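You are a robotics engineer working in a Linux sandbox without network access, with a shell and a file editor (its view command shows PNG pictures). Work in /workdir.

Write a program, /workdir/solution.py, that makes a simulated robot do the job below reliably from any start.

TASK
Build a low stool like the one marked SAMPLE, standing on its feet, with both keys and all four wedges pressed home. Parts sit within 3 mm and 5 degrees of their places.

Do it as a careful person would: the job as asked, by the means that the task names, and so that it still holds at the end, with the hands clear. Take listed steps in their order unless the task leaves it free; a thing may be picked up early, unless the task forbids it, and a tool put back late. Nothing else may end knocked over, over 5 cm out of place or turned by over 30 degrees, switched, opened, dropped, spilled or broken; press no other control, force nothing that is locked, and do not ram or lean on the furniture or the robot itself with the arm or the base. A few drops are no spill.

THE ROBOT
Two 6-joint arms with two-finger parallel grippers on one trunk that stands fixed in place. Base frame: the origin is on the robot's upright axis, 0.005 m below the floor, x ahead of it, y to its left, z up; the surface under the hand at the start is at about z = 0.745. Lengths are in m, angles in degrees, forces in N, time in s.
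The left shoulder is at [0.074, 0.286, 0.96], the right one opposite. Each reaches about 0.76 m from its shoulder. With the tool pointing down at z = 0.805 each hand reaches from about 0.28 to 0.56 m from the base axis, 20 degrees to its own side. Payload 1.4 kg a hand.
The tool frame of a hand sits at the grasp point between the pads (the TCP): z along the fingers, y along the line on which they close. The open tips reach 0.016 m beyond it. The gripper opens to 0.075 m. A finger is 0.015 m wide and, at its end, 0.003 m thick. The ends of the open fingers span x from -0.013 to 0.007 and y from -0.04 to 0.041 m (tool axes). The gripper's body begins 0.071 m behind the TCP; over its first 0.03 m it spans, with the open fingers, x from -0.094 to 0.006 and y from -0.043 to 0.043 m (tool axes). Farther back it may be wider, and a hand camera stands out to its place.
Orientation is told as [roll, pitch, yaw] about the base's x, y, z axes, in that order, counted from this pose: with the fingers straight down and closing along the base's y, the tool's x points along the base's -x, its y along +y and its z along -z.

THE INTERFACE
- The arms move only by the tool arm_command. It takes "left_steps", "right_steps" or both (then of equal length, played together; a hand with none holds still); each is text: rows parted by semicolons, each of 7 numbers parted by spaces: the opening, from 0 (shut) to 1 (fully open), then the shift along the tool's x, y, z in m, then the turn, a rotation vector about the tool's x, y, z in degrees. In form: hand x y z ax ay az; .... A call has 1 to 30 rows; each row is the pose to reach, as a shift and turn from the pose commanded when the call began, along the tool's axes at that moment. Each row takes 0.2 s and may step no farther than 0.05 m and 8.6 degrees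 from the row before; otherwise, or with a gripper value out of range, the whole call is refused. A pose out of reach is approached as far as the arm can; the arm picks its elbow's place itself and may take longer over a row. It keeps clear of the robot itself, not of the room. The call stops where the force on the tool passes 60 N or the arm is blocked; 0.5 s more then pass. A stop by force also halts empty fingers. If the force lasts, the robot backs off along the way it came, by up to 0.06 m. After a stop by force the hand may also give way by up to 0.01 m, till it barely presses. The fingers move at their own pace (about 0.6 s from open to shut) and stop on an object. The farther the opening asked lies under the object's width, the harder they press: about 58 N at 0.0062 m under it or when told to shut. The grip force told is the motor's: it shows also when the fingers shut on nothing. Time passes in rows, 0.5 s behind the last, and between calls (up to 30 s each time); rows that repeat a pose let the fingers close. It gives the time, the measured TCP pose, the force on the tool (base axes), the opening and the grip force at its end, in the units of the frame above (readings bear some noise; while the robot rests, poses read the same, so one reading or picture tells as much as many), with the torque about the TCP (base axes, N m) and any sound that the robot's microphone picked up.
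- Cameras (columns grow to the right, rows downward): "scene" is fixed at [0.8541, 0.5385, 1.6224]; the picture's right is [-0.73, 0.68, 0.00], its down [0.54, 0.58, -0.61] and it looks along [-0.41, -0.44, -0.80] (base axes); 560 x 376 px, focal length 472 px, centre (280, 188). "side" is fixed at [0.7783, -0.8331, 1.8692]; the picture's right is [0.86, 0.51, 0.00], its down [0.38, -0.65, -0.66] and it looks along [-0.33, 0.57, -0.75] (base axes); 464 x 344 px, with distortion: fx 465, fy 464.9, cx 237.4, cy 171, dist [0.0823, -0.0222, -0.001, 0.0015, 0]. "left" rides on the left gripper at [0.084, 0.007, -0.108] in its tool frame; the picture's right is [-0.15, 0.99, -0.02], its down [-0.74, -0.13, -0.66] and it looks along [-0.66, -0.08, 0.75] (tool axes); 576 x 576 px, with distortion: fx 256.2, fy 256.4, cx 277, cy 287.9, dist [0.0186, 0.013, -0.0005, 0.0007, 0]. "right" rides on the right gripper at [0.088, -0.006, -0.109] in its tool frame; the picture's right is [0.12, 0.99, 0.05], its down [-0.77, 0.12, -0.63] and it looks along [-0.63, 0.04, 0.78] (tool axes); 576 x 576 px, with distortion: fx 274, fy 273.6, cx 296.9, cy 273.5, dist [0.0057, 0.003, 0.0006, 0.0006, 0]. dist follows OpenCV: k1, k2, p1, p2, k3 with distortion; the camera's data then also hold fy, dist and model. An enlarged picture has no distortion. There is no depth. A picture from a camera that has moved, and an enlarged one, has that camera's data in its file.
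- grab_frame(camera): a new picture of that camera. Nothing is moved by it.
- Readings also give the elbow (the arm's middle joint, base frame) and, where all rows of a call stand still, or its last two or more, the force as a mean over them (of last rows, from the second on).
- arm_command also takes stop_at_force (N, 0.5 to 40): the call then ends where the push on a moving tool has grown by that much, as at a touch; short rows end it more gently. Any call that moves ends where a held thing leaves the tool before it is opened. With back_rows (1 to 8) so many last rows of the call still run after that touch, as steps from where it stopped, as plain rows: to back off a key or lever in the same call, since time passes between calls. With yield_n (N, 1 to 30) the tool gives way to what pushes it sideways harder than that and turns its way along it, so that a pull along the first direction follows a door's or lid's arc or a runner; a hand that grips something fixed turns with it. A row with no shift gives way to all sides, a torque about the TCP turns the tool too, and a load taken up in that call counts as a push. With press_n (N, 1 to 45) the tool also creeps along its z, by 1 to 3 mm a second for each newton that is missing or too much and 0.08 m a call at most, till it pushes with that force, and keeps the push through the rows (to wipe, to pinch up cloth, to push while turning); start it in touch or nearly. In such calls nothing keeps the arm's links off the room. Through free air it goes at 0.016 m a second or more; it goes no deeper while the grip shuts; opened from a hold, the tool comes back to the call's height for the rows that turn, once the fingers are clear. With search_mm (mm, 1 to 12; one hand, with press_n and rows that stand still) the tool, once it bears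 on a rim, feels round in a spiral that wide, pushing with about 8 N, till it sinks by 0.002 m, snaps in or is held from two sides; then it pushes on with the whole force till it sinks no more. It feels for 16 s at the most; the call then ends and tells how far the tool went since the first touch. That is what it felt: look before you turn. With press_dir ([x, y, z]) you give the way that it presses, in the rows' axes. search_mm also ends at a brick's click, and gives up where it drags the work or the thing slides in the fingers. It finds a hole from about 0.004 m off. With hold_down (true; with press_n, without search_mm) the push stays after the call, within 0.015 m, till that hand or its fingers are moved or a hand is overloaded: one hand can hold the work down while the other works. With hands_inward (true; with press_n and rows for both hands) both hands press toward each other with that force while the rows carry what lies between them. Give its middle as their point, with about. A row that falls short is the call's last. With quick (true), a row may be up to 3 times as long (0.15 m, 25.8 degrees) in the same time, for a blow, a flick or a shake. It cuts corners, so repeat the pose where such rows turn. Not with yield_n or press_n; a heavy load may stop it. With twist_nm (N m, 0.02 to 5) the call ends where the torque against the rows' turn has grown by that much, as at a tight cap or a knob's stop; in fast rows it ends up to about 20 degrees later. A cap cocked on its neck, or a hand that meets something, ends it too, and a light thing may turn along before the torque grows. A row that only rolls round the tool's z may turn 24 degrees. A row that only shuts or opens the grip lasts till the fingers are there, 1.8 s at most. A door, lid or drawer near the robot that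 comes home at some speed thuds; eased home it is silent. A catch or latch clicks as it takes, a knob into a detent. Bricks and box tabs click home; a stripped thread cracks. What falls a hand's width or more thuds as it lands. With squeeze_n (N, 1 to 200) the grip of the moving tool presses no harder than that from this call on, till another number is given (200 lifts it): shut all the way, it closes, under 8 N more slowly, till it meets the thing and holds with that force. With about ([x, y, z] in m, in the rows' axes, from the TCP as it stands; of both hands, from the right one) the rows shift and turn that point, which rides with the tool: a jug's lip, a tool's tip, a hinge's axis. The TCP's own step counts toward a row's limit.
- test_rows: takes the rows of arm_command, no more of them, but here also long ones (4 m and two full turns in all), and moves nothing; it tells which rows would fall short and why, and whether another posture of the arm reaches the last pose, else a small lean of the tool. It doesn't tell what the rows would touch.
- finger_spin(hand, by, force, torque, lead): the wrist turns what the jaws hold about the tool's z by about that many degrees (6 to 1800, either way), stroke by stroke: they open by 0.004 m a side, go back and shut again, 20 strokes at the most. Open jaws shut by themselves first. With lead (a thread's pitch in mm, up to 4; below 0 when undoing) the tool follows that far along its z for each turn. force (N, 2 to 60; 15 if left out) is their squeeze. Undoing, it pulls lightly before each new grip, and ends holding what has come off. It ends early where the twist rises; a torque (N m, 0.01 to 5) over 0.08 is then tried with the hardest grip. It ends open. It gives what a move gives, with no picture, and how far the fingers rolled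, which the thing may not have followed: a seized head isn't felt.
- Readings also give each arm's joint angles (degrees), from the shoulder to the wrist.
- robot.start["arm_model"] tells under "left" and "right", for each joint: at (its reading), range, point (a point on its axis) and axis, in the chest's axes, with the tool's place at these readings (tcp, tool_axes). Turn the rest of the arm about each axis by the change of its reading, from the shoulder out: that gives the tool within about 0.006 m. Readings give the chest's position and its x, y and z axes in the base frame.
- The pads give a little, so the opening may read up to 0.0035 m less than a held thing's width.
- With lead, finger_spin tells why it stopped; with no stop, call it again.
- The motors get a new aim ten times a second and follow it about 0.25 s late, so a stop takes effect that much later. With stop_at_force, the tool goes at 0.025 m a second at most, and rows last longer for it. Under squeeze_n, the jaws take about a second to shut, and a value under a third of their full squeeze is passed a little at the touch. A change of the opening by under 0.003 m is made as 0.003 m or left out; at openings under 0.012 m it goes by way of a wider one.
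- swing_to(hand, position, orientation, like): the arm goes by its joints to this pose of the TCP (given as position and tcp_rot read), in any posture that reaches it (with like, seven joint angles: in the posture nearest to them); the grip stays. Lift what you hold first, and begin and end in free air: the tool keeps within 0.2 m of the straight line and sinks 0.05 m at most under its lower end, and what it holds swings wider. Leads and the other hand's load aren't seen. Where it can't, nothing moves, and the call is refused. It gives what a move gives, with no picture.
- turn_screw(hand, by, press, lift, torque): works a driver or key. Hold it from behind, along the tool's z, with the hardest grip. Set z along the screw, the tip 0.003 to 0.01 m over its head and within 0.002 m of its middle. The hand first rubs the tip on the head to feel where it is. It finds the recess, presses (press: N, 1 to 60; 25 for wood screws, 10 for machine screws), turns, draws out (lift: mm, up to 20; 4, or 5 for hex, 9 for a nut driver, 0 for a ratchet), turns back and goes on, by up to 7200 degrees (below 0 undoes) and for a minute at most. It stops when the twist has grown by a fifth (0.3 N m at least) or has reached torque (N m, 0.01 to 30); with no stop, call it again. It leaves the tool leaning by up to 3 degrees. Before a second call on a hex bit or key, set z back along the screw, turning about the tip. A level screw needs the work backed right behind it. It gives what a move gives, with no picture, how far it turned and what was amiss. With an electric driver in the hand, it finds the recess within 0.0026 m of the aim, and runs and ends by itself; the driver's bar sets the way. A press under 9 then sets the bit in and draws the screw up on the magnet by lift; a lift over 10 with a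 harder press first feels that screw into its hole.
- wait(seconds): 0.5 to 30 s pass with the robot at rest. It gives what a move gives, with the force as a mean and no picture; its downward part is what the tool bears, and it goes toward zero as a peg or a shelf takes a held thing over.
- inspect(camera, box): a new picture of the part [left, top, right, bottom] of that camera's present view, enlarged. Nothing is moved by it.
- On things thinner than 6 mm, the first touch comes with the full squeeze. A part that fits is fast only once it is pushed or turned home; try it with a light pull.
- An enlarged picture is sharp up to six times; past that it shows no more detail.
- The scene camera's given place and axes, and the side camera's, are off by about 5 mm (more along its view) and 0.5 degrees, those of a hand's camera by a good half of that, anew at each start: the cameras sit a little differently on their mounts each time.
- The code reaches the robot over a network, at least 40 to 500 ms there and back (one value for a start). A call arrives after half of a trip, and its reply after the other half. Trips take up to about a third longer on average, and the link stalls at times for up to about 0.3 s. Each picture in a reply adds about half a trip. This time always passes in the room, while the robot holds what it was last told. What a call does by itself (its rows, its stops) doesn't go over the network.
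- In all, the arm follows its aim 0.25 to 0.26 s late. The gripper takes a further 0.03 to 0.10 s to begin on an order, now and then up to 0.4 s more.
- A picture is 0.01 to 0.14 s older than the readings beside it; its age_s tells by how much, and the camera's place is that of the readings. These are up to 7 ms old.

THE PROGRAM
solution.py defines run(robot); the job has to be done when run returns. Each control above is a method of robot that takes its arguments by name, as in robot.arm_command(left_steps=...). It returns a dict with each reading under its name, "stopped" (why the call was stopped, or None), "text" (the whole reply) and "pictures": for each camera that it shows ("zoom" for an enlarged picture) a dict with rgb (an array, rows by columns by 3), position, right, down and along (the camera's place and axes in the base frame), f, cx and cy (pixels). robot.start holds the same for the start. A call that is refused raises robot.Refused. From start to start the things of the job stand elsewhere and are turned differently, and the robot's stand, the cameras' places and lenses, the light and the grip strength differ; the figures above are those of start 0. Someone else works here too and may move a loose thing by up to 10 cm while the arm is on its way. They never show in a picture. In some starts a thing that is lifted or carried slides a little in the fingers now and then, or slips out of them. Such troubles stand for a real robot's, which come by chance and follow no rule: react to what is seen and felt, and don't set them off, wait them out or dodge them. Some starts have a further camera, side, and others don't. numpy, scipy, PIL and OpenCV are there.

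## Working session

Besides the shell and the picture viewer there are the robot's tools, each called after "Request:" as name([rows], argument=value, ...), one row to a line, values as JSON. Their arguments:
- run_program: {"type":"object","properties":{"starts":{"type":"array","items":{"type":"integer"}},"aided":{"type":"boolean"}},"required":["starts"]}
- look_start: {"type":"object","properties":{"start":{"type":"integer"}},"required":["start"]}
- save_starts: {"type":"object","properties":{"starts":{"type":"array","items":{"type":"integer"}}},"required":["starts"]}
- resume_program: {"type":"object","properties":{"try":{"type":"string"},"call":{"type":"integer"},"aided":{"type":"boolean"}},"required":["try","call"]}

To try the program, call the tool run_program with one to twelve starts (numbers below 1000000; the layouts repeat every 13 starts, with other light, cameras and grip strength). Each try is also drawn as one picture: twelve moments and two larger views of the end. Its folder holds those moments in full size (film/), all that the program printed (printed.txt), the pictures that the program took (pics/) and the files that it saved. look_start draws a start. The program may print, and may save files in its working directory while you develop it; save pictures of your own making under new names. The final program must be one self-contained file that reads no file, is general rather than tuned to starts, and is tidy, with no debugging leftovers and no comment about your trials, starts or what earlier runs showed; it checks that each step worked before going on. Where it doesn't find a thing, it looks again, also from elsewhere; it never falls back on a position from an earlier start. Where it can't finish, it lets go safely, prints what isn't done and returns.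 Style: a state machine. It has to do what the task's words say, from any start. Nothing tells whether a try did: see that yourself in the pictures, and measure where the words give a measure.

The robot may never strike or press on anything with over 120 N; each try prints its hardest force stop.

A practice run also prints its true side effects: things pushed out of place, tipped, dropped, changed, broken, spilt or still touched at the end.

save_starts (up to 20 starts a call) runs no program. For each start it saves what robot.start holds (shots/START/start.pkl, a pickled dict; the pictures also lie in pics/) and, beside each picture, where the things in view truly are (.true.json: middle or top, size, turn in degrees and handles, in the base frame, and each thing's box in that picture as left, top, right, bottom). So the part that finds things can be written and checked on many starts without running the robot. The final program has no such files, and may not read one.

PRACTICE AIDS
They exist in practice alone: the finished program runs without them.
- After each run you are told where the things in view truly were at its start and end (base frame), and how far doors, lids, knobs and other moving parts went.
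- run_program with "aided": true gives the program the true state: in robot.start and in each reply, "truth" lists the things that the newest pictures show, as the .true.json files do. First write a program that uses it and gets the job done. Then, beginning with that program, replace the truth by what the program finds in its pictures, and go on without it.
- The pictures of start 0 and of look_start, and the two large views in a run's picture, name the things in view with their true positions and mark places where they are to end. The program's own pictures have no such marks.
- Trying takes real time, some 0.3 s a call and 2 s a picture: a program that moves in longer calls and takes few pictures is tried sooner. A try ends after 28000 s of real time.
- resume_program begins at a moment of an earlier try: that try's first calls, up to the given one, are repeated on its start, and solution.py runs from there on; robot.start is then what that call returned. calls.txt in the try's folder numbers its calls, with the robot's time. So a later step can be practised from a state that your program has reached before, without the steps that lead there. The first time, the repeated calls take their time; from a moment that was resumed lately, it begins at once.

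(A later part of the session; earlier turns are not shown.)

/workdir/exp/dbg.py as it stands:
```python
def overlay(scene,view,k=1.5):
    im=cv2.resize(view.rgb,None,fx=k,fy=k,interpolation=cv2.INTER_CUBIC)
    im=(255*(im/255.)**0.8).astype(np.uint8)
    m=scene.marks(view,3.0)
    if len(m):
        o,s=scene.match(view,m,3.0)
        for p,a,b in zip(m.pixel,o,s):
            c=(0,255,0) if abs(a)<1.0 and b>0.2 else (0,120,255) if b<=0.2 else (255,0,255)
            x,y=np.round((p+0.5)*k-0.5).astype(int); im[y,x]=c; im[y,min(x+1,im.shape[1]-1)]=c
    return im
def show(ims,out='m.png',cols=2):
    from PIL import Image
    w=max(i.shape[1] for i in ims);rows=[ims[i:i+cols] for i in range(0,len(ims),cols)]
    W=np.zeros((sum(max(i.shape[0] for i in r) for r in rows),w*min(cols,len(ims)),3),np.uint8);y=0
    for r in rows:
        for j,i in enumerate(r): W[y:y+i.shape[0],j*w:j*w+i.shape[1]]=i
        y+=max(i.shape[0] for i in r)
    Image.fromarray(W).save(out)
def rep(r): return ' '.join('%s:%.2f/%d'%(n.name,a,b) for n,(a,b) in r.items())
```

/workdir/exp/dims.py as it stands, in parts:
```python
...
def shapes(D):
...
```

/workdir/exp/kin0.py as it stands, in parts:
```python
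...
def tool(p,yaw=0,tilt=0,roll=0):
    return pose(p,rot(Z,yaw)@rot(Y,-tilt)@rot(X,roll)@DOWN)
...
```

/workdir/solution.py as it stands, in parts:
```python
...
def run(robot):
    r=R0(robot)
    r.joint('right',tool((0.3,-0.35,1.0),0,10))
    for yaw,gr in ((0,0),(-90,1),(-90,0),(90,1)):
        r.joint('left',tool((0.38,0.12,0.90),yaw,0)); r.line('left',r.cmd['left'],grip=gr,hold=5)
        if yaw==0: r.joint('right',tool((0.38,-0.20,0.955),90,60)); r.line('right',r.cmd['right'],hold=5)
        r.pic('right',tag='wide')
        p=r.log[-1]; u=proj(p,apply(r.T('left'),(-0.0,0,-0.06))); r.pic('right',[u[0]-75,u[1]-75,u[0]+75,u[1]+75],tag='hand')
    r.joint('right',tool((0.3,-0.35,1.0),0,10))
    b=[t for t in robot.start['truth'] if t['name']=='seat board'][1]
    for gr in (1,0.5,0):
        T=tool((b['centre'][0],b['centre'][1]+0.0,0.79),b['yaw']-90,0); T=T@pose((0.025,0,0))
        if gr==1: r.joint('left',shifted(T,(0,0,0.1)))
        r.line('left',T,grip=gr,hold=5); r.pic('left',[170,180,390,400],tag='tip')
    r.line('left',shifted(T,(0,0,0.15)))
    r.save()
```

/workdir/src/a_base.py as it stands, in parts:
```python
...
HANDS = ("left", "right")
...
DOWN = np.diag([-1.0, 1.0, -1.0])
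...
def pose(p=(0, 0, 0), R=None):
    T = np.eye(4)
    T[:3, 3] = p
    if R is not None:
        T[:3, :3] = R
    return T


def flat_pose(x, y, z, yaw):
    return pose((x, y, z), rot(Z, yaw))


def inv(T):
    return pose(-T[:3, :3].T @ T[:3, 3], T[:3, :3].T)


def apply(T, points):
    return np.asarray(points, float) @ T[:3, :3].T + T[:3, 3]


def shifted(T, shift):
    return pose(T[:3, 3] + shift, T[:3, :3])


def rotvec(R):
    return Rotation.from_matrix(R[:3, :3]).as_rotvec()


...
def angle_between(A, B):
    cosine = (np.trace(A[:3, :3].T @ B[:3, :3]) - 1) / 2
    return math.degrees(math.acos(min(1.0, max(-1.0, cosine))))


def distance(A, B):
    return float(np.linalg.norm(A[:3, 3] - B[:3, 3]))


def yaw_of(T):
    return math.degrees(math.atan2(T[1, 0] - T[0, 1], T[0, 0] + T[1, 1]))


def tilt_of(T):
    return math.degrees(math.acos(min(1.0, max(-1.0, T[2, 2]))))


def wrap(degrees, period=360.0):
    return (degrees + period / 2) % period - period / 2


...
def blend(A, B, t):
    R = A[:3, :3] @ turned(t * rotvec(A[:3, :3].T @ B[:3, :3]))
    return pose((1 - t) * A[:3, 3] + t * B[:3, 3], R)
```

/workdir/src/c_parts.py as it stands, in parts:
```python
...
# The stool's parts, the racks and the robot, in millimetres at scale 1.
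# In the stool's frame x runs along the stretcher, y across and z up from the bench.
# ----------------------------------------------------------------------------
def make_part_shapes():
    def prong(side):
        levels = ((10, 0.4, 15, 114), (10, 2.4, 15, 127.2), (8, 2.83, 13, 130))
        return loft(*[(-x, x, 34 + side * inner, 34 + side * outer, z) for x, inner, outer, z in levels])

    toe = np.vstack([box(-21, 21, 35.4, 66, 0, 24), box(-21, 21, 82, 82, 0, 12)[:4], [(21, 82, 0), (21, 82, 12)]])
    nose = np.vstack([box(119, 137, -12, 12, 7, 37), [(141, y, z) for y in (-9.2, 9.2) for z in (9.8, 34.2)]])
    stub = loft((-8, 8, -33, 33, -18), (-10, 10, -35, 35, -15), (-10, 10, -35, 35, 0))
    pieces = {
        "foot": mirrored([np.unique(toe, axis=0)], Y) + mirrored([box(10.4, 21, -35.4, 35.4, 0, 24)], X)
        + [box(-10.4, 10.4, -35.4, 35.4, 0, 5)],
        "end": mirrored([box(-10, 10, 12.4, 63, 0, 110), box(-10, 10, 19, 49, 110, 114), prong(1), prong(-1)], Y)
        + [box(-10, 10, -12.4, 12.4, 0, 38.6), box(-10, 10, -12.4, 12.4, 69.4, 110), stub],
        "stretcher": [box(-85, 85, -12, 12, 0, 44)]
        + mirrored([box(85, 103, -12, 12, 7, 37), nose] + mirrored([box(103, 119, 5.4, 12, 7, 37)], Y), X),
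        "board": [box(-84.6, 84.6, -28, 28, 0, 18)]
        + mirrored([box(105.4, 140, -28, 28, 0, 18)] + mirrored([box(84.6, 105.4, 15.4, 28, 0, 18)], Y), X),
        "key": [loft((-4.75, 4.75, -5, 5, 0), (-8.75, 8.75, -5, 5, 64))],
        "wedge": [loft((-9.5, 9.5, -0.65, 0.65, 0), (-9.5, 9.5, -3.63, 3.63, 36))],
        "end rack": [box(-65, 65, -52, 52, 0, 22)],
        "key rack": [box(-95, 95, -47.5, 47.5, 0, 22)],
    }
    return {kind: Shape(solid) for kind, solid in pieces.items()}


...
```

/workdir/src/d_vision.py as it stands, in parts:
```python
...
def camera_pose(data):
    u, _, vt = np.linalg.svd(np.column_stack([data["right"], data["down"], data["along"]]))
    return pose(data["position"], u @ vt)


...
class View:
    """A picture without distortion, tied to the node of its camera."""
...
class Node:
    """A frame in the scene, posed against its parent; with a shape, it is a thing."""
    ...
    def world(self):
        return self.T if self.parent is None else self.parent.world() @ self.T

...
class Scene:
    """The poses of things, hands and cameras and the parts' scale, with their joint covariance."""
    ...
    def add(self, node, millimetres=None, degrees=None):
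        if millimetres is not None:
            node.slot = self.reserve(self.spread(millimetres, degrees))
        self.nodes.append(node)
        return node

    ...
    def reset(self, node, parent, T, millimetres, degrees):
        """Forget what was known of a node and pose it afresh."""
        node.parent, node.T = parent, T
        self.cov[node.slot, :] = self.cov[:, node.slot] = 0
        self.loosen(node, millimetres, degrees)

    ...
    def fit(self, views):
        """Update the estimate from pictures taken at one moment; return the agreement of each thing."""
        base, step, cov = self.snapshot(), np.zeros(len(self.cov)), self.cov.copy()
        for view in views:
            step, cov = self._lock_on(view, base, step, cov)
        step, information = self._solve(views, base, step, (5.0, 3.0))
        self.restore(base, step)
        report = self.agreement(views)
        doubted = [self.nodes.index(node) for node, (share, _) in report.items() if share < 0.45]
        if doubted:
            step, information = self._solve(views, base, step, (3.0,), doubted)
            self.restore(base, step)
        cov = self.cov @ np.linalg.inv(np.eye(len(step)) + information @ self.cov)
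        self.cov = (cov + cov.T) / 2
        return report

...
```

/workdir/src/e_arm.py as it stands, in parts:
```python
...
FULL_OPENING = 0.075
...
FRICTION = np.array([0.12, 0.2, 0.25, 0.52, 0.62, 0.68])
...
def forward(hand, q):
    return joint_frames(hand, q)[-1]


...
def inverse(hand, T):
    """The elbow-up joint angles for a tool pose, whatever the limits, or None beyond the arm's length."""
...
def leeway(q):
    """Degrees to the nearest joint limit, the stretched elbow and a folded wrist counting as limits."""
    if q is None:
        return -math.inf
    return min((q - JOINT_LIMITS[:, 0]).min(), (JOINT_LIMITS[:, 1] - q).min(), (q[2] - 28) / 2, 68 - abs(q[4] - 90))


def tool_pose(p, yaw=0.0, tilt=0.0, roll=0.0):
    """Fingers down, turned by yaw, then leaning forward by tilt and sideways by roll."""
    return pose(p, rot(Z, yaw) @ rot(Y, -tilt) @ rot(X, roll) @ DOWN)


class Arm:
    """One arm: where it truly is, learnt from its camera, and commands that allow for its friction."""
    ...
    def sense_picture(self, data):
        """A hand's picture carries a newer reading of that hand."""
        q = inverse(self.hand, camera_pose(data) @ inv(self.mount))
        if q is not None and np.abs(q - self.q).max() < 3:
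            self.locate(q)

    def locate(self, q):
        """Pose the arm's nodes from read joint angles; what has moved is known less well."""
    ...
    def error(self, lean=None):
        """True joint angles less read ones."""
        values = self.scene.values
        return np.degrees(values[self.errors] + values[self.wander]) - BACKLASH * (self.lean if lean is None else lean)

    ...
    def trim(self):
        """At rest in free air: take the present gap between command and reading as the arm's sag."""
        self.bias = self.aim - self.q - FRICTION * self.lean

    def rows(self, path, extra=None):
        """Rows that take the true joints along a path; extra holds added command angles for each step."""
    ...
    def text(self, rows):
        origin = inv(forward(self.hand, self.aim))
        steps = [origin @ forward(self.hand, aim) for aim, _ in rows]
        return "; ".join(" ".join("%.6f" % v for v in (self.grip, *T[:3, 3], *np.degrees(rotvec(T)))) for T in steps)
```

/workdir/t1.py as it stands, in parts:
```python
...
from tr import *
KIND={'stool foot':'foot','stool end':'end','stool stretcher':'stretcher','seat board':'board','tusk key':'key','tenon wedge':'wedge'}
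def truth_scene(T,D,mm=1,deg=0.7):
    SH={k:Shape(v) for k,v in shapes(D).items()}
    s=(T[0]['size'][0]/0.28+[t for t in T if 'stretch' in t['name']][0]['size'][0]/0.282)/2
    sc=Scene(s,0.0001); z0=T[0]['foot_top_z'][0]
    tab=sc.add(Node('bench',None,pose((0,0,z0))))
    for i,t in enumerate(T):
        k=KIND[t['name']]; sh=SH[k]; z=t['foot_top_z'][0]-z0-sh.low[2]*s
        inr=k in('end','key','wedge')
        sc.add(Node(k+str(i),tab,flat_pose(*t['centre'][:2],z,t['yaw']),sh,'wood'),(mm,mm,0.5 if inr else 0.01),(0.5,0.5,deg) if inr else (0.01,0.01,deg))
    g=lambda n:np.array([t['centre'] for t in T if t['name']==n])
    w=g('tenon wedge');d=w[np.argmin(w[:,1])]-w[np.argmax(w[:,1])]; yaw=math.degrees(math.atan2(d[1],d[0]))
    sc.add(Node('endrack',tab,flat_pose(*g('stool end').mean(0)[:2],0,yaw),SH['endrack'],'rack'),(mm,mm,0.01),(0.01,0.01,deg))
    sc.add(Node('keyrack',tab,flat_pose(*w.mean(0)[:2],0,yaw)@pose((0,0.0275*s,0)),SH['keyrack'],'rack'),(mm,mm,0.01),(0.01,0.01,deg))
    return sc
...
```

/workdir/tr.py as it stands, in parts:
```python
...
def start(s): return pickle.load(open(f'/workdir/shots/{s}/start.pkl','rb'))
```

View /workdir/start0/pics/000_scene.png

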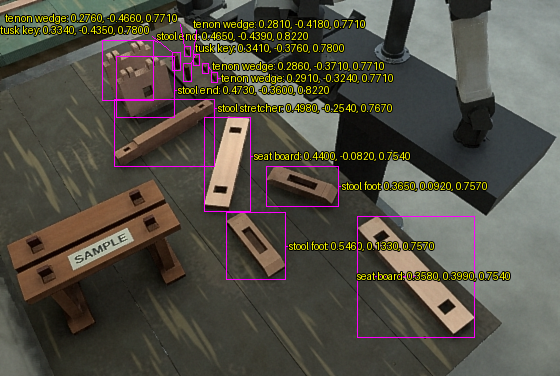

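```bash
cd /workdir && cat exp/kin0.py | head -70; cat > exp/rig0.py <<'EOF'


import pickle
np.set_printoptions(precision=2,suppress=True,linewidth=190)
KIND={'stool foot':'foot','stool end':'end','stool stretcher':'stretcher','seat board':'board','tusk key':'key','tenon wedge':'wedge'}
class Rig0:
    def __init__(self, robot, truth):
        self.robot=robot; self.n=0; self.log=[]
        self.shapes=make_part_shapes()
        T=[t for t in truth if t['name'] in KIND]
        b=[t for t in T if t['name']=='seat board'][0]
        s=b['size'][0]/0.28; z0=b['foot_top_z'][0]
        sc=self.scene=Scene(s,0.002)
        self.bench=sc.add(Node('bench',None,pose((0,0,z0))),(0.01,0.01,0.5),0.001)
        self.parts={}
        for t in T:
            k=KIND[t['name']]; sh=self.shapes[k]; z=t['foot_top_z'][0]-z0-sh.low[2]*s
            inr=k in('end','key','wedge')
            n=Node(k+str(len(self.parts.setdefault(k,[]))),self.bench,flat_pose(*t['centre'][:2],z,t['yaw']),sh,'wood'); n.kind=k
            self.parts[k].append(sc.add(n,(1,1,0.5 if inr else 0.01),(0.5,0.5,1) if inr else (0.01,0.01,1)))
        g=lambda n:np.array([t['centre'] for t in T if t['name']==n])
        w=g('tenon wedge');d=w[np.argmin(w[:,1])]-w[np.argmax(w[:,1])]; yaw=math.degrees(math.atan2(d[1],d[0]))
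        sc.add(Node('endrack',self.bench,flat_pose(*g('stool end').mean(0)[:2],0,yaw),self.shapes['end rack'],'rack'),(1,1,0.01),(0.01,0.01,1))
        sc.add(Node('keyrack',self.bench,flat_pose(*w.mean(0)[:2],0,yaw)@pose((0,0.0275*s,0)),self.shapes['key rack'],'rack'),(1,1,0.01),(0.01,0.01,1))
        self.arms={h:Arm(robot,sc,h) for h in HANDS}
        self.cams={h:a.camera for h,a in self.arms.items()}
        for c in('scene','side'):
            if c in robot.start['pictures']: self.cams[c]=sc.add(Node(c,None,camera_pose(robot.start['pictures'][c])),6,0.5)
        self.truth=truth
    def sense(self,r):
        self.reply=r
        if r.get('truth'): self.truth=r['truth']
        for a in self.arms.values(): a.sense(r)
        self.log.append(dict(t=r['time'],stopped=r['stopped'],text=r['text'],**{h:dict(aim=a.aim.copy(),q=a.q.copy(),lean=a.lean.copy(),f=a.force.copy(),m=r.get(h+'_moment'),w=a.width,bias=a.bias.copy()) for h,a in self.arms.items()}))
    def play(self,plans,hold=0,**opt):
        count=max(len(r) for r in plans.values())+hold
        for first in range(0,count,30):
            parts={a:[rows[min(i,len(rows)-1)] for i in range(first,min(first+30,count))] for a,rows in plans.items()}
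            r=self.robot.arm_command(**{a.hand+'_steps':a.text(p) for a,p in parts.items()},**opt)
            for a,p in parts.items(): a.aim,a.lean=p[-1]
            self.sense(r)
            if r['stopped']:
                print('STOPPED',r['stopped'])
                for a in parts: a.aim=a.q+a.bias+FRICTION*a.lean
                return False
        return True
    def swing(self,a,T):
        q=inverse(a.hand,T); assert leeway(q)>0,q
        C=forward(a.hand,q-a.error())
        e=Rotation.from_matrix(C[:3,:3]@DOWN).as_euler('xyz',degrees=True)
        q0=a.q
        r=self.robot.swing_to(hand=a.hand,position=C[:3,3].tolist(),orientation=e.tolist())
        a.aim=inverse(a.hand,C); a.lean=np.clip((a.aim-q0)/FRICTION,-1,1); a.bias=np.zeros(6); self.sense(r)
    def joint(self,a,T,hold=2):
        q=inverse(a.hand,T); assert leeway(q)>0,q
        return self.play({a:a.rows([q])},hold)
    def path(self,a,T,step=0.02,A=None):
        A=a.tool.T if A is None else A
        n=int(max(distance(A,T)/step,angle_between(A,T)/(step*200)))+1
        P=[inverse(a.hand,blend(A,T,t)) for t in np.arange(1,n+1)/n]
        assert min(leeway(q) for q in P)>-3,P
        return P
    def line(self,a,T,step=0.02,hold=2,**opt):
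        return self.play({a:a.rows(self.path(a,T,step))},hold,**opt)
    def off(self,a,T):
        return np.r_[(a.tool.T[:3,3]-T[:3,3])*1000,np.degrees(rotvec(a.tool.T[:3,:3]@T[:3,:3].T))]
    def settle(self,a,T,tol=0.0004,n=5):
        for i in range(n):
            print('  settle',self.off(a,T))
            if distance(a.tool.T,T)<tol and angle_between(a.tool.T,T)<0.4: return
            a.trim(); self.play({a:a.rows([inverse(a.hand,T)])},3)
        print('  settle end',self.off(a,T))
    def grip(self,a,w,hold=5,**opt):
        a.grip=min(1,w/FULL_OPENING); self.play({a:[(a.aim,a.lean)]},hold,**opt)
    def shot(self,cam,at=None,span=0.1):
        if at is None:
            r=self.robot.grab_frame(camera=cam); d=r['pictures'][cam]
        else:
            p=self.robot.start['pictures'][cam]; c=apply(inv(self.cams[cam].world()),at)
            u=np.array([p['cx'],p['cy']])+p['f']*c[:2]/c[2]; h,w=p['rgb'].shape[:2]
            k=max(span*p['f']/c[2]/min(h,w),1/6); half=np.array([w,h])*k/2
            u=np.clip(u,half,np.array([w,h])-half)
            r=self.robot.inspect(camera=cam,box=[int(v) for v in np.r_[u-half,u+half]]); d=r['pictures']['zoom']
        if r.get('truth'): self.truth=r['truth']
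        if cam in self.arms: self.arms[cam].sense_picture(d)
        return View(d,self.cams[cam])
    def look(self,*specs,tag=''):
        vs=[self.shot(*((s,) if isinstance(s,str) else s)) for s in specs]
        r=self.scene.fit(vs)
        for a in self.arms.values(): a.locate(a.q)
        print('look',self.n,tag,rep(r))
        show([overlay(self.scene,v,1) for v in vs],'look%03d.png'%self.n,len(vs)); self.n+=1
        return r
    def check(self,node):
        T=node.world(); c=apply(T,node.shape.middle*self.scene.scale)
        ts=[t for t in self.truth if KIND.get(t['name'])==node.kind]
        if not ts: print('  no truth',node.name); return
        t=min(ts,key=lambda t:np.linalg.norm(t['centre']-c))
        print('  check',node.name,'true',np.array(t['centre'])*1000,t['yaw'],t.get('tilt'),'z',np.array(t['foot_top_z'])*1000-self.bench.T[2,3]*1000,'| est-true',(c-t['centre'])*1000,round(wrap(yaw_of(T)-t['yaw'],180),1),round(tilt_of(T),1))
    def take(self,a,node,w):
        self.grip(a,0)
        self.scene.reset(node,a.tool,inv(a.tool.T)@node.world(),2,2); node.gripped=w*self.scene.scale; a.load=node; a.locate(a.q)
    def save(self): pickle.dump(self.log,open('log.pkl','wb'))
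EOF
cat > exp/e4.py <<'EOF'
def run(robot):
    g=Rig0(robot,robot.start['truth']); L,R=g.arms['left'],g.arms['right']; z0=g.bench.T[2,3]
    try:
        g.swing(R,tool_pose((0.3,-0.3,1.0),0,10))
        g.swing(L,tool_pose((0.40,0.25,0.95),0,0))
        g.look('left'); g.look('right')
        for k,(p,yaw,tilt) in enumerate((((0.45,0.25),0,0),((0.55,0.28),-20,25))):
            T=tool_pose((*p,z0+0.03),yaw,tilt)
            g.grip(L,0); g.line(L,T); g.look('left'); g.settle(L,T)
            L.trim()
            if k==0:
                for d in (10,14,18,22,26,30,35,40,46,52,58):
                    ok=g.play({L:L.rows([inverse('left',shifted(T,(0,0,-d/1000)))])},4)
                    print(d,g.off(L,T),L.force,g.reply['left_moment'],L.aim-L.q-L.bias)
                    if not ok or L.force[2]>40: break
                g.look('left'); print(g.off(L,T))
                g.line(L,T); g.look('left'); print('back',g.off(L,T),L.aim-L.q-L.bias)
            g.line(L,shifted(T,(0,0,-0.012)),0.004)
            for f in (10,25,40):
                g.play({L:[(L.aim,L.lean)]},14,press_n=f,press_dir=(L.tool.T[:3,:3].T@-Z).tolist())
                print('press',f,g.off(L,T),L.force,g.reply['left_moment']); print(g.reply['text'])
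                g.sense(robot.wait(seconds=1)); print('after',g.off(L,T),L.force)
            g.look('left'); print(g.off(L,T))
            for i in range(4):
                g.play({L:[(inverse('left',shifted(forward('left',L.aim),(0,0,0.012))),L.lean)]},3); print('up',g.off(L,T),L.force)
            L.trim(); print('bias',L.bias)
            g.line(L,shifted(T,(0,0,0.05)))
    finally: g.save()
EOF
cat > mkx.sh <<'EOF'
#!/bin/bash
cd /workdir; ./mk.sh src/a_base.py src/b_shape.py src/c_parts.py src/d_vision.py src/e_arm.py exp/dbg.py exp/rig0.py "$@"
EOF
chmod +x mkx.sh; ./mkx.sh exp/e4.py; python3 -c "
exec(open('solution.py').read()); import time; t=time.time(); S=make_part_shapes(); print(time.time()-t,{k:len(v.edges) for k,v in S.items()})"
```

```text
SHOULDER_Z=0.96
LIM=np.array([[-148,173],[-88,118],[2,175],[-88,88],[2,178],[-118,118.]])
MIR=np.diag([1,-1,1,1.])
def fk(hand,q):
    T=pose((0.06,-0.3,SHOULDER_Z),rot(Z,q[0]))
    T=T@pose((0.02,0,0),rot(Y,q[1]))@pose((0,0,0.264),rot(Y,q[2]))@pose((-0.06,0,0.245),rot(Y,q[3]))@pose((0,0,0.074),rot(X,q[4]))@pose((0,0,0),rot(Y,q[5]))
    T=T@pose((0.044,0.1663,0),np.array([[1,0,0],[0,0,1],[0,-1,0.]]))
    return MIR@T@MIR if hand=='left' else T
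def ik(hand,T):
    if hand=='left': T=MIR@T@MIR
    R=T[:3,:3]; W=T[:3,3]-0.044*R[:,0]-0.1663*R[:,2]-(0.06,-0.3,SHOULDER_Z)
    q1=math.atan2(W[1],W[0]); R=rot(Z,-math.degrees(q1))@R
    q5=math.acos(np.clip(R[1,2],-1,1)); th=math.atan2(R[0,2],R[2,2])%(2*math.pi)
    x=(rot(Y,math.degrees(th))@rot(X,math.degrees(q5))).T@R[:,0]
    q6=math.atan2(-x[2],x[0])
    r=math.hypot(W[0],W[1])-0.02-0.074*math.sin(th); z=W[2]-0.074*math.cos(th)
    a,b=0.264,math.hypot(0.06,0.245); c=(r*r+z*z-a*a-b*b)/(2*a*b)
    if abs(c)>1: return None
    e=math.acos(c); q2=math.atan2(r,z)-math.atan2(b*math.sin(e),a+b*c); q3=e+math.atan2(0.06,0.245)
    q=np.degrees([q1,q2,q3,th-q2-q3,q5,q6])
    if np.any(q<LIM[:,0]) or np.any(q>LIM[:,1]): return None
    return q
def tool(p,yaw=0,tilt=0,roll=0):
    return pose(p,rot(Z,yaw)@rot(Y,-tilt)@rot(X,roll)@DOWN)
class R0:
    def __init__(s,robot):
        s.r=robot; s.last=robot.start; s.grip={'left':1.,'right':1.}; s.log=[]
        s.cmd={h:s.T(h) for h in HANDS}
    def T(s,h):
        return pose(s.last[h+'_position'],Rotation.from_euler('xyz',s.last[h+'_tcp_rot'],degrees=True).as_matrix()@DOWN)
    def q(s,h): return np.delete(np.array(s.last[h+'_joint angles']),2)
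    def rows(s,h,Ts,grip=None,**kw):
        g=s.grip[h] if grip is None else grip; s.grip[h]=g
        while Ts:
            part,Ts=Ts[:30],Ts[30:]
            I=inv(s.cmd[h]); rows=[]
            for T in part:
                D=I@T; rows.append(' '.join('%.5f'%v for v in [g,*D[:3,3],*np.degrees(rotvec(D))]))
            s.last=s.r.arm_command(**{h+'_steps':'; '.join(rows)},**kw); s.cmd[h]=part[-1]
            if s.last['stopped']:
                print('STOP',s.last['stopped']); s.cmd[h]=s.T(h); break
        return s.last
    def line(s,h,T,step=0.04,grip=None,hold=0,**kw):
        A=s.cmd[h]; n=max(1,int(math.ceil(max(distance(A,T)/step,angle_between(A,T)/7))))
        return s.rows(h,[blend(A,T,(i+1)/n) for i in range(n)]+[T]*hold,grip,**kw)
    def joint(s,h,T,**kw):
        q0=ik(h,s.cmd[h]); q1=ik(h,T)
        if q0 is None: q0=s.q(h)
        n=1
        while True:
            Ts=[fk(h,q0+(q1-q0)*(i+1)/n) for i in range(n)]
            if all(distance(a,b)<0.045 and angle_between(a,b)<8 for a,b in zip([s.cmd[h]]+Ts,Ts)): break
            n+=1
        return s.rows(h,Ts,**kw)
    def pic(s,cam,box=None,tag=''):
        r=s.r.grab_frame(camera=cam) if box is None else s.r.inspect(camera=cam,box=[int(v) for v in box])
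        p=dict(r['pictures'][cam if box is None else 'zoom']); p['cam']=cam; p['tag']=tag;p['zoom']=box is not None
        p['read']={k:v for k,v in s.last.items() if k not in('pictures','text','arm_model')}; p['truth']=r.get('truth'); p['cmd']={h:s.cmd[h].copy() for h in HANDS}
        s.log.append(p); return p
    def save(s,name='log.pkl'):
        import pickle; pickle.dump(s.log,open(name,'wb'))
def proj(p,P):
    d=np.asarray(P)-p['position']; z=d@p['along']
    return np.stack([p['cx']+p['f']*(d@p['right'])/z,p['cy']+p.get('fy',p['f'])*(d@p['down'])/z],-1)
0.8049225807189941 {'foot': 42, 'end': 128, 'stretcher': 92, 'board': 52, 'key': 12, 'wedge': 10, 'end rack': 12, 'key rack': 12}
```

Request:
run_program(starts=[0], aided=true)

```text
start 0: the program ran to its end; ended at 97 s after 58 calls; force stops 0; side effects: none; picture: runs/008_start0/film.png
truly, at the start (base frame, m): stool stretcher middle [0.498, -0.254, 0.767], turned 179.0 degrees; stool end middle [0.473, -0.36, 0.822], turned -96.0 degrees; stool foot middle [0.365, 0.092, 0.757], turned -157.0 degrees; seat board middle [0.44, -0.082, 0.754], turned 40.0 degrees; tusk key middle [0.341, -0.376, 0.78], turned -96.0 degrees; stool end middle [0.465, -0.439, 0.822], turned -96.0 degrees; stool foot middle [0.546, 0.133, 0.757], turned 173.0 degrees; seat board middle [0.358, 0.399, 0.754], turned 81.0 degrees; tusk key middle [0.334, -0.435, 0.78], turned -96.0 degrees; tenon wedge middle [0.291, -0.324, 0.771], turned -96.0 degrees; tenon wedge middle [0.286, -0.371, 0.771], turned -96.0 degrees; tenon wedge middle [0.281, -0.418, 0.771], turned -96.0 degrees; tenon wedge middle [0.276, -0.466, 0.771], turned -96.0 degrees
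truly, at the end (base frame, m): stool stretcher middle [0.498, -0.254, 0.767], turned 179.0 degrees; stool end middle [0.473, -0.36, 0.822], turned -96.0 degrees; stool foot middle [0.365, 0.092, 0.757], turned -157.0 degrees; seat board middle [0.44, -0.082, 0.754], turned 40.0 degrees; tusk key middle [0.341, -0.376, 0.78], turned -96.0 degrees; stool end middle [0.465, -0.439, 0.822], turned -96.0 degrees; stool foot middle [0.546, 0.133, 0.757], turned 173.0 degrees; seat board middle [0.358, 0.399, 0.754], turned 81.0 degrees; tusk key middle [0.334, -0.435, 0.78], turned -96.0 degrees; tenon wedge middle [0.291, -0.324, 0.771], turned -96.0 degrees; tenon wedge middle [0.286, -0.371, 0.771], turned -96.0 degrees; tenon wedge middle [0.281, -0.418, 0.771], turned -96.0 degrees; tenon wedge middle [0.276, -0.466, 0.771], turned -96.0 degrees; sample stool middle [0.793, -0.01, 0.831], turned 169.0 degrees
.0, 0.0003], [0.0, 1.0, 0.0001], [-0.0003, -0.0001, 1.0]]
after [  1.06   0.84 -12.42   0.25   0.07  -0.24] [-0.43 -0.5  12.07]
press 25 [  0.81   0.76 -14.81   0.11   0.44  -0.26] [-7.08  0.25 24.93] [0.05, 0.2, 0.01]
time: 82.7
left_position: [0.5513, 0.2794, 0.7593]
left_tcp_rot: [1.1, -24.6, -21.5]
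left_ft_force: [-6.2, 1.1, 25.8]
left_mean force: [-7.08, 0.25, 24.93]
left_moment: [0.05, 0.2, 0.01]
left_width: 0.0
left_grasp_force: 41.4
left_joint angles: [1.6, 49.4, 0.0, 86.8, 20.2, 82.9, -18.2]
left_elbow: [0.28, 0.294, 1.1321]
right_position: [0.2988, -0.2993, 0.9999]
right_tcp_rot: [0.3, -9.5, -0.3]
right_ft_force: [2.5, 0.3, 1.4]
right_mean force: [2.36, 0.24, 1.35]
right_moment: [0.02, 0.05, -0.01]
right_width: 0.0749
right_grasp_force: 0.1
right_joint angles: [-0.1, -6.2, 0.0, 105.1, 71.7, 89.7, 0.2]
right_elbow: [0.0509, -0.2998, 1.222]
left joints allow a turn about the tool's z of: [100.0, -140.0]
chest position: [-0.0007, -0.0002, 0.9601]
chest axes: [[1.0, 0.0, 0.0006], [0.0, 1.0, 0.0002], [-0.0006, -0.0002, 1.0]]
after [  0.82   0.76 -14.8    0.11   0.43  -0.26] [-6.45  0.4  25.57]
press 40 [ -3.8    0.06 -23.24  -0.3    1.65  -0.32] [-12.32   1.03  39.19] [0.01, 0.2, -0.05]
time: 87.9
left_position: [0.5466, 0.2787, 0.7507]
left_tcp_rot: [0.2, -23.6, -21.2]
left_ft_force: [-10.5, 1.0, 41.2]
left_mean force: [-12.32, 1.03, 39.19]
left_moment: [0.01, 0.2, -0.05]
left_width: 0.0
left_grasp_force: 41.3
left_joint angles: [1.5, 50.4, 0.0, 86.8, 20.3, 82.4, -18.2]
left_elbow: [0.2831, 0.2941, 1.1279]
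right_position: [0.2988, -0.2993, 0.9999]
right_tcp_rot: [0.3, -9.5, -0.3]
right_ft_force: [1.7, -0.1, 0.7]
right_mean force: [2.29, 0.29, 1.3]
right_moment: [0.01, 0.01, -0.07]
right_width: 0.0749
right_grasp_force: 0.1
right_joint angles: [-0.1, -6.2, 0.0, 105.1, 71.7, 89.7, 0.2]
right_elbow: [0.0509, -0.2998, 1.222]
left joints allow a turn about the tool's z of: [100.0, -140.0]
chest position: [-0.0008, -0.0004, 0.9601]
chest axes: [[1.0, 0.0, 0.001], [0.0, 1.0, 0.0004], [-0.001, -0.0004, 1.0]]
after [ -3.79   0.06 -23.23  -0.3    1.64  -0.32] [-11.87   1.3   40.85]
look 7  stretcher0:0.73/3 board0:0.95/7 foot1:0.98/96
[ -1.39   0.9  -15.3   -0.51   0.57  -0.59]
up [ 2.25  1.97 -8.88 -0.53 -0.46 -0.49] [-7.74  0.32 28.7 ]
up [ 2.28  1.18 -6.68 -0.58 -0.77 -0.54] [-1.22 -0.32 13.68]
up [ 3.69  3.16 -3.66  0.15 -0.97 -0.37] [ 0.27 -0.32 -1.36]
up [ 3.83  3.37  7.1   0.17 -1.08 -0.42] [ 0.12 -0.22 -2.28]
bias [ 0.31 -6.34 -5.8  12.44  0.35  0.41]
```

```bash
cd /workdir && grep -vE "^(time|left_|right_|chest|left joints)" runs/008_start0/printed.txt
```

```text
look 0  stretcher0:0.48/3 foot0:0.93/82 board0:0.97/69 foot1:0.94/44 board1:0.93/137
look 1  stretcher0:0.93/59 end0:0.93/28 foot0:0.89/36 board0:0.99/73 key0:0.89/9 end1:0.96/48 foot1:0.92/42 key1:0.99/13 wedge0:0.76/8 wedge1:0.83/6 wedge2:0.98/7 wedge3:1.00/9 endrack:0.90/15 keyrack:0.80/48
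look 2  foot0:0.69/33 board0:0.75/20 foot1:0.98/62 board1:0.51/80
  settle [-0.58  2.37  3.38 -0.19 -0.5  -1.07]
  settle [-0.92 -1.2  -0.82  0.48  0.51  0.42]
  settle [-1.85  0.11 -2.56 -0.36  0.11  0.06]
  settle [ 2.53  0.25  2.5   0.08 -0.2  -0.13]
  settle [-1.53  0.38 -2.71  0.11  0.02 -0.17]
  settle end [1.04 0.47 1.61 0.03 0.01 0.49]
10 [ -0.2   -0.79 -11.04  -0.25  -0.16  -0.39] [-0.26  0.42  1.52] [0.06, 0.0, 0.04] [ 0.06  0.27 -0.12 -0.03 -0.14 -0.32]
14 [  1.46  -0.78 -12.69  -0.09  -0.35   0.04] [-4.5   0.71  1.33] [-0.02, 0.04, -0.06] [-0.16  0.38 -0.18 -0.42  0.61  0.55]
18 [  1.66  -1.28 -14.26  -0.12  -0.63   0.02] [ 4.01 -0.7   9.94] [0.01, 0.07, -0.01] [-0.24  0.87  0.07 -0.37  0.67  0.11]
22 [  1.53  -0.66 -15.27  -0.11  -0.19   0.17] [-2.21 -0.07 13.83] [-0.04, -0.09, 0.04] [-0.13  0.89  0.53 -1.5   0.71 -0.51]
26 [  0.75  -0.95 -16.17  -0.02  -0.23   0.16] [ 3.39 -0.84 21.9 ] [-0.01, 0.05, 0.06] [-0.22  1.44  0.52 -1.8   0.61 -0.94]
30 [ -0.54  -1.13 -17.37  -0.     0.17   0.16] [ 1.04 -0.24 26.  ] [-0.02, -0.06, 0.08] [-0.25  1.68  0.72 -2.64  0.6  -0.97]
35 [ -2.34  -0.87 -20.17   0.09   0.57   0.16] [ 1.83 -0.36 29.87] [-0.06, -0.02, 0.12] [-0.26  1.96  0.68 -3.29  0.59 -0.99]
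40 [ -3.52  -0.7  -22.67   0.13   0.97   0.07] [ 0.62  0.05 33.06] [-0.05, -0.14, 0.1] [-0.26  2.17  0.85 -4.07  0.5  -0.89]
46 [ -3.92  -1.56 -23.87   0.15   1.27  -0.03] [-0.74  0.36 41.73] [-0.05, -0.3, 0.09] [-0.39  2.6   1.25 -5.19  0.47 -0.91]
look 3  foot0:0.00/4 board0:0.43/12 foot1:0.22/65 board1:0.93/74
[  0.8    0.13 -21.38   0.23   0.21  -0.23]
look 4  foot0:0.73/37 board0:0.72/18 foot1:0.91/63 board1:0.61/79
back [-2.43  1.17  0.67  0.08  0.8  -0.21] [-0.28 -0.09  0.2   0.2  -0.39  0.22]
press 10 [ -0.28  -2.17 -14.13  -0.09   0.07  -0.17] [ 2.05  0.24 11.6 ] [-0.02, -0.06, -0.03]
after [ -0.28  -2.19 -14.13  -0.09   0.07  -0.17] [ 2.42  0.36 11.98]
press 25 [ -2.25  -2.16 -16.63   0.01   0.57  -0.17] [ 1.09  1.01 24.26] [-0.03, -0.18, -0.04]
after [ -2.25  -2.18 -16.63   0.01   0.57  -0.17] [ 1.43  1.22 25.39]
press 40 [ -5.59  -1.58 -22.92   0.11   1.76  -0.17] [ 0.46  1.36 38.33] [-0.03, -0.35, -0.02]
after [ -5.59  -1.6  -22.93   0.11   1.76  -0.17] [ 3.36  1.11 41.66]
look 5  foot0:0.59/30 board0:0.62/16 foot1:0.99/57 board1:0.91/71
[ -4.48  -2.51 -14.85  -0.31   0.68  -0.28]
up [ -3.25  -2.62 -12.32  -0.37   0.3   -0.24] [ 1.63  0.75 29.87]
up [-0.15 -3.16 -8.97 -0.55 -0.66 -0.24] [ 3.09  0.87 17.34]
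up [ 0.09 -3.11 -6.33 -0.54 -0.79 -0.14] [ 4.32  0.19 -1.19]
up [ 0.15 -3.44  2.54 -0.52 -0.71 -0.13] [ 0.76  0.59 -1.79]
bias [-0.08 -3.96 -2.44  6.32 -0.11 -0.2 ]
look 6  stretcher0:0.55/5 board0:1.00/10 foot1:0.99/98
  settle [-3.24 -0.17 -2.18  0.16  1.12 -0.48]
  settle [ 0.74 -1.08 -1.34 -0.21 -0.01  0.36]
  settle [ 0.16  0.4  -0.4   0.08  0.27 -0.27]
  settle [-0.71 -0.84  0.97 -0.17 -0.36  0.28]
  settle [ 4.05  0.93  5.11  0.11 -0.52 -0.23]
  settle end [-1.44 -1.74 -3.17 -0.23  0.1   0.25]
press 10 [  1.15   0.83 -12.43   0.25   0.08  -0.24] [-4.08 -0.38 11.51] [0.01, 0.15, 0.0]
after [  1.06   0.84 -12.42   0.25   0.07  -0.24] [-0.43 -0.5  12.07]
press 25 [  0.81   0.76 -14.81   0.11   0.44  -0.26] [-7.08  0.25 24.93] [0.05, 0.2, 0.01]
after [  0.82   0.76 -14.8    0.11   0.43  -0.26] [-6.45  0.4  25.57]
press 40 [ -3.8    0.06 -23.24  -0.3    1.65  -0.32] [-12.32   1.03  39.19] [0.01, 0.2, -0.05]
after [ -3.79   0.06 -23.23  -0.3    1.64  -0.32] [-11.87   1.3   40.85]
look 7  stretcher0:0.73/3 board0:0.95/7 foot1:0.98/96
[ -1.39   0.9  -15.3   -0.51   0.57  -0.59]
up [ 2.25  1.97 -8.88 -0.53 -0.46 -0.49] [-7.74  0.32 28.7 ]
up [ 2.28  1.18 -6.68 -0.58 -0.77 -0.54] [-1.22 -0.32 13.68]
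up [ 3.69  3.16 -3.66  0.15 -0.97 -0.37] [ 0.27 -0.32 -1.36]
up [ 3.83  3.37  7.1   0.17 -1.08 -0.42] [ 0.12 -0.22 -2.28]
bias [ 0.31 -6.34 -5.8  12.44  0.35  0.41]
```

```bash
cd /workdir && python3 -c "
import pickle,numpy as np
np.set_printoptions(precision=2,suppress=True,linewidth=220,formatter={'float':lambda v:'%6.2f'%v})
L=pickle.load(open('runs/008_start0/log.pkl','rb'))
p=None
for i,l in enumerate(L):
    d=l['left']
    if p is not None and (i<10 or 30<i<39): print(i,'%.1f'%l['t'],'daim',d['aim']-p['aim'],'dq',d['q']-p['q'],'gap',d['aim']-d['q'],'f',d['f'])
    p=d
"; cat runs/008_start0/calls.txt | head -20
```

```text
1 3.1 daim [-38.58   5.15  -3.23  -1.42  -0.30 -37.98] dq [-38.53   4.81  -2.97  -1.54   0.24 -35.93] gap [ -0.07   0.30  -0.34   0.15  -0.53  -2.07] f [ -4.90   0.80  -1.20]
2 6.9 daim [  0.00   0.00   0.00   0.00   0.00   0.00] dq [ -0.10   0.19  -0.25   0.05  -0.00  -1.50] gap [  0.02   0.11  -0.08   0.10  -0.52  -0.58] f [ -0.36   0.27   0.38]
3 9.9 daim [ -0.53  21.82   5.34 -28.18   1.13  -2.90] dq [ -0.68  21.20   6.10 -28.21   0.17  -3.09] gap [  0.18   0.74  -0.84   0.13   0.44  -0.39] f [ -1.21  -0.10   1.28]
4 11.8 daim [  0.77   1.00  -0.91   1.64   0.55   3.02] dq [  0.85   1.42  -1.34   1.24   0.69   2.05] gap [  0.10   0.32  -0.41   0.53   0.30   0.58] f [ -4.01   0.96   0.98]
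5 13.3 daim [ -0.81  -1.01   1.12  -1.87  -1.99  -2.41] dq [ -0.69  -0.64   1.33  -1.44  -1.13  -1.19] gap [ -0.02  -0.06  -0.63   0.10  -0.56  -0.64] f [  4.63  -1.00  -1.29]
6 14.7 daim [  0.66   0.11  -1.30   1.85   1.95   0.47] dq [  0.40   0.10  -1.60   1.38   0.82   0.00] gap [  0.24  -0.04  -0.33   0.58   0.58  -0.17] f [ -1.79   0.42  -0.97]
7 16.2 daim [  0.02  -0.15   1.37  -1.77  -0.64   0.89] dq [  0.05  -0.07   1.54  -1.39  -0.11   0.15] gap [  0.20  -0.13  -0.50   0.20   0.04   0.57] f [  2.60   0.24  -0.38]
8 17.6 daim [ -0.32  -0.02  -1.25   1.88  -0.68   0.71] dq [ -0.30   0.00  -1.21   1.29  -0.20   0.60] gap [  0.18  -0.15  -0.54   0.78  -0.43   0.67] f [ -0.47   0.08  -1.98]
9 19.2 daim [  0.40   1.67   1.50  -3.26  -0.19  -2.07] dq [  0.33   1.20   1.36  -2.70  -0.30  -1.07] gap [  0.25   0.32  -0.41   0.23  -0.32  -0.33] f [ -0.26   0.42   1.52]
31 61.8 daim [  0.00   0.00   0.00   0.00   0.00   0.00] dq [  0.04   0.01  -0.02   0.02   0.10   0.04] gap [ -0.22  -2.78  -3.67   6.43   0.28  -0.33] f [  0.44  -0.14  -2.00]
32 64.6 daim [ -5.38   4.48   6.29 -34.91  -9.46 -24.64] dq [ -5.69   4.78   5.15 -33.87  -8.72 -24.51] gap [  0.10  -3.07  -2.53   5.39  -0.46  -0.45] f [ -1.89   0.16   1.48]
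33 66.5 daim [ -0.05  -0.98   0.53  -1.29   0.26   2.15] dq [  0.01  -0.32   0.48  -1.43   0.05   1.09] gap [  0.04  -3.73  -2.48   5.53  -0.25   0.61] f [  4.72  -0.46  -1.57]
34 68.0 daim [ -0.08  -0.27   0.13   1.26   0.07  -2.19] dq [ -0.12   0.02  -0.36   0.97  -0.04  -1.19] gap [  0.08  -4.02  -1.98   5.82  -0.14  -0.39] f [  0.11  -0.46  -2.31]
35 69.4 daim [  0.38  -0.28   0.52  -1.59   0.35   1.93] dq [  0.29  -0.74   1.37  -1.38   0.10   1.00] gap [  0.17  -3.56  -2.84   5.62   0.11   0.53] f [  2.65   0.03  -1.57]
36 70.8 daim [ -0.41   1.07  -1.40   1.94   0.07  -1.99] dq [ -0.34   0.57  -1.84   1.56  -0.01  -1.07] gap [  0.10  -3.07  -2.40   5.99   0.18  -0.38] f [ -4.41  -0.53   0.86]
37 72.2 daim [  0.62   0.13   1.55  -1.85   0.16   2.05] dq [  0.53   0.29   1.62  -1.46   0.00   1.14] gap [  0.19  -3.23  -2.47   5.60   0.34   0.53] f [ -0.39   0.61   1.35]
38 73.8 daim [ -0.67   1.26  -0.32  -1.24   0.32  -2.16] dq [ -0.41   1.27  -0.38  -1.10   0.23  -1.07] gap [ -0.07  -3.24  -2.40   5.46   0.43  -0.56] f [ -3.85  -0.25   1.82]
1 1.9 s swing_to
2 3.1 s swing_to
3 3.2 s grab_frame
4 3.9 s grab_frame
5 6.9 s arm_command
6 9.9 s arm_command
7 10.0 s grab_frame
8 11.8 s arm_command
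9 13.3 s arm_command
10 14.7 s arm_command
11 16.2 s arm_command
12 17.6 s arm_command
13 19.2 s arm_command
14 20.8 s arm_command
15 22.4 s arm_command
16 24.1 s arm_command
17 25.7 s arm_command
18 27.3 s arm_command
19 28.9 s arm_command
20 30.6 s arm_command
```

```bash
cd /workdir && cat > exp/e5.py <<'EOF'
def run(robot):
    g=Rig0(robot,robot.start['truth']); L,R=g.arms['left'],g.arms['right']; z0=g.bench.T[2,3]
    rng=np.random.default_rng(0)
    try:
        g.swing(R,tool_pose((0.5,-0.15,0.95),20,20))
        g.swing(L,tool_pose((0.45,0.25,0.85),0,0))
        g.sense(robot.wait(seconds=2))
        home={a:a.aim.copy() for a in (L,R)}
        for n,hold in ((1,3),(4,3),(10,1)):
            for i in range(45):
                plans={}
                for a in (L,R):
                    d=rng.normal(size=6)*(0.25,0.3,0.4,0.6,0.8,0.8)*rng.choice([0.5,1,2.5])-0.3*(a.aim-home[a])
                    plans[a]=[(a.aim+d*(k+1)/n,a.lean) for k in range(n)]
                g.play(plans,hold); g.log[-1]['n']=n
                if i%9==8: g.sense(robot.wait(seconds=3)); g.log[-1]['n']=0
    finally: g.save()
EOF
./mkx.sh exp/e5.py
```

```text
(no output)
```

Request:
run_program(starts=[0,1], aided=true)

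```text
start 0: the program ran to its end; ended at 343 s after 153 calls; force stops 0; side effects: none; picture: runs/009_start0/film.png
truly, at the start (base frame, m): stool stretcher middle [0.498, -0.254, 0.767], turned 179.0 degrees; stool end middle [0.473, -0.36, 0.822], turned -96.0 degrees; stool foot middle [0.365, 0.092, 0.757], turned -157.0 degrees; seat board middle [0.44, -0.082, 0.754], turned 40.0 degrees; tusk key middle [0.341, -0.376, 0.78], turned -96.0 degrees; stool end middle [0.465, -0.439, 0.822], turned -96.0 degrees; stool foot middle [0.546, 0.133, 0.757], turned 173.0 degrees; seat board middle [0.358, 0.399, 0.754], turned 81.0 degrees; tusk key middle [0.334, -0.435, 0.78], turned -96.0 degrees; tenon wedge middle [0.291, -0.324, 0.771], turned -96.0 degrees; tenon wedge middle [0.286, -0.371, 0.771], turned -96.0 degrees; tenon wedge middle [0.281, -0.418, 0.771], turned -96.0 degrees; tenon wedge middle [0.276, -0.466, 0.771], turned -96.0 degrees
truly, at the end (base frame, m): stool stretcher middle [0.498, -0.254, 0.767], turned 179.0 degrees; stool end middle [0.473, -0.36, 0.822], turned -96.0 degrees; stool foot middle [0.365, 0.092, 0.757], turned -157.0 degrees; seat board middle [0.44, -0.082, 0.754], turned 40.0 degrees; tusk key middle [0.341, -0.376, 0.78], turned -96.0 degrees; stool end middle [0.465, -0.439, 0.822], turned -96.0 degrees; stool foot middle [0.546, 0.133, 0.757], turned 173.0 degrees; seat board middle [0.358, 0.399, 0.754], turned 81.0 degrees; tusk key middle [0.334, -0.435, 0.78], turned -96.0 degrees; tenon wedge middle [0.291, -0.324, 0.771], turned -96.0 degrees; tenon wedge middle [0.286, -0.371, 0.771], turned -96.0 degrees; tenon wedge middle [0.281, -0.418, 0.771], turned -96.0 degrees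; tenon wedge middle [0.276, -0.466, 0.771], turned -96.0 degrees; sample stool middle [0.793, -0.01, 0.831], turned 169.0 degrees

start 1: the program ran to its end; ended at 338 s after 153 calls; force stops 0; side effects: none; picture: runs/009_start1/film.png
truly, at the start (base frame, m): stool stretcher middle [0.504, -0.264, 0.759], turned -7.0 degrees; stool end middle [0.541, -0.368, 0.812], turned -95.0 degrees; stool foot middle [0.591, -0.017, 0.75], turned 129.0 degrees; seat board middle [0.538, 0.144, 0.747], turned 3.0 degrees; tusk key middle [0.407, -0.385, 0.772], turned -95.0 degrees; stool end middle [0.534, -0.443, 0.812], turned -95.0 degrees; stool foot middle [0.631, 0.421, 0.75], turned 98.0 degrees; seat board middle [0.588, 0.245, 0.747], turned 165.0 degrees; tusk key middle [0.402, -0.441, 0.772], turned -95.0 degrees; tenon wedge middle [0.36, -0.336, 0.763], turned -95.0 degrees; tenon wedge middle [0.356, -0.381, 0.763], turned -95.0 degrees; tenon wedge middle [0.351, -0.426, 0.763], turned -95.0 degrees; tenon wedge middle [0.347, -0.471, 0.763], turned -95.0 degrees
truly, at the end (base frame, m): stool stretcher middle [0.504, -0.264, 0.759], turned -7.0 degrees; stool end middle [0.541, -0.368, 0.812], turned -95.0 degrees; stool foot middle [0.591, -0.017, 0.75], turned 129.0 degrees; seat board middle [0.538, 0.144, 0.747], turned 3.0 degrees; tusk key middle [0.407, -0.385, 0.772], turned -95.0 degrees; stool end middle [0.534, -0.443, 0.812], turned -95.0 degrees; stool foot middle [0.631, 0.421, 0.75], turned 98.0 degrees; seat board middle [0.588, 0.245, 0.747], turned 165.0 degrees; tusk key middle [0.402, -0.441, 0.772], turned -95.0 degrees; tenon wedge middle [0.36, -0.336, 0.763], turned -95.0 degrees; tenon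 wedge middle [0.356, -0.381, 0.763], turned -95.0 degrees; tenon wedge middle [0.351, -0.426, 0.763], turned -95.0 degrees; tenon wedge middle [0.347, -0.471, 0.763], turned -95.0 degrees; sample stool middle [0.775, -0.018, 0.82], turned -133.0 degrees
```

```bash
cd /workdir && python3 -c "import matplotlib; print(matplotlib.__version__)"; cat > exp/plot.py <<'EOF'
import numpy as np, cv2
def panel(series,xl,yl,w=300,h=200,title='',lines=False):
    im=np.full((h,w,3),255,np.uint8)
    f=lambda x,y:(int((x-xl[0])/(xl[1]-xl[0])*w),int(h-(y-yl[0])/(yl[1]-yl[0])*h))
    cv2.line(im,f(xl[0],0),f(xl[1],0),(180,180,180));cv2.line(im,f(0,yl[0]),f(0,yl[1]),(180,180,180)); cv2.rectangle(im,(0,0),(w-1,h-1),(0,0,0))
    cols=[(255,0,0),(0,160,0),(0,0,255),(200,120,0),(160,0,200),(0,160,160)]
    for k,(x,y) in enumerate(series):
        P=[f(a,b) for a,b in zip(x,y)]
        for p in P: cv2.circle(im,p,2,cols[k%6],-1)
        if lines: cv2.polylines(im,[np.array(P)],False,cols[k%6])
    cv2.putText(im,title,(3,12),0,0.4,(0,0,0)); return im
def grid(ims,cols,out='m.png'):
    rows=[np.hstack(ims[i:i+cols]+[np.full_like(ims[0],255)]*(cols-len(ims[i:i+cols]))) for i in range(0,len(ims),cols)]
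    cv2.imwrite(out,np.vstack(rows)[...,::-1])
EOF
python3 -c "
import pickle,numpy as np
exec(open('exp/plot.py').read())
ims=[]
for s,h in ((0,'left'),(0,'right'),(1,'left'),(1,'right')):
    L=pickle.load(open(f'runs/009_start{s}/log.pkl','rb'))
    for j in range(6):
        ser=[]
        for n in (1,4,10):
            I=[i for i,l in enumerate(L) if l.get('n')==n]
            ser.append(([L[i][h]['aim'][j]-L[i-1][h]['q'][j] for i in I],[L[i][h]['aim'][j]-L[i][h]['q'][j] for i in I]))
        ims.append(panel(ser,(-2.5,2.5),(-1,1),220,190,f'{s}{h} J{j+1}'))
    print(np.round([L[i][h]['q']-L[i-1][h]['q'] for i,l in enumerate(L) if l.get('n')==0],2).std(0))
grid(ims,6)
"
```

```text
[0.01203698 0.02743882 0.04855238 0.04144072 0.01995551 0.01203698]
[0.01651935 0.00832666 0.01062492 0.00618241 0.0467428  0.02893671]
[0.00365148 0.01309792 0.0216641  0.00869227 0.         0.00365148]
[0.00442217 0.02028683 0.03095516 0.01445299 0.         0.00442217]Traceback (most recent call last):
  File "<string>", line 1, in <module>
    import matplotlib; print(matplotlib.__version__)
    ^^^^^^^^^^^^^^^^^
ModuleNotFoundError: No module named 'matplotlib'
```

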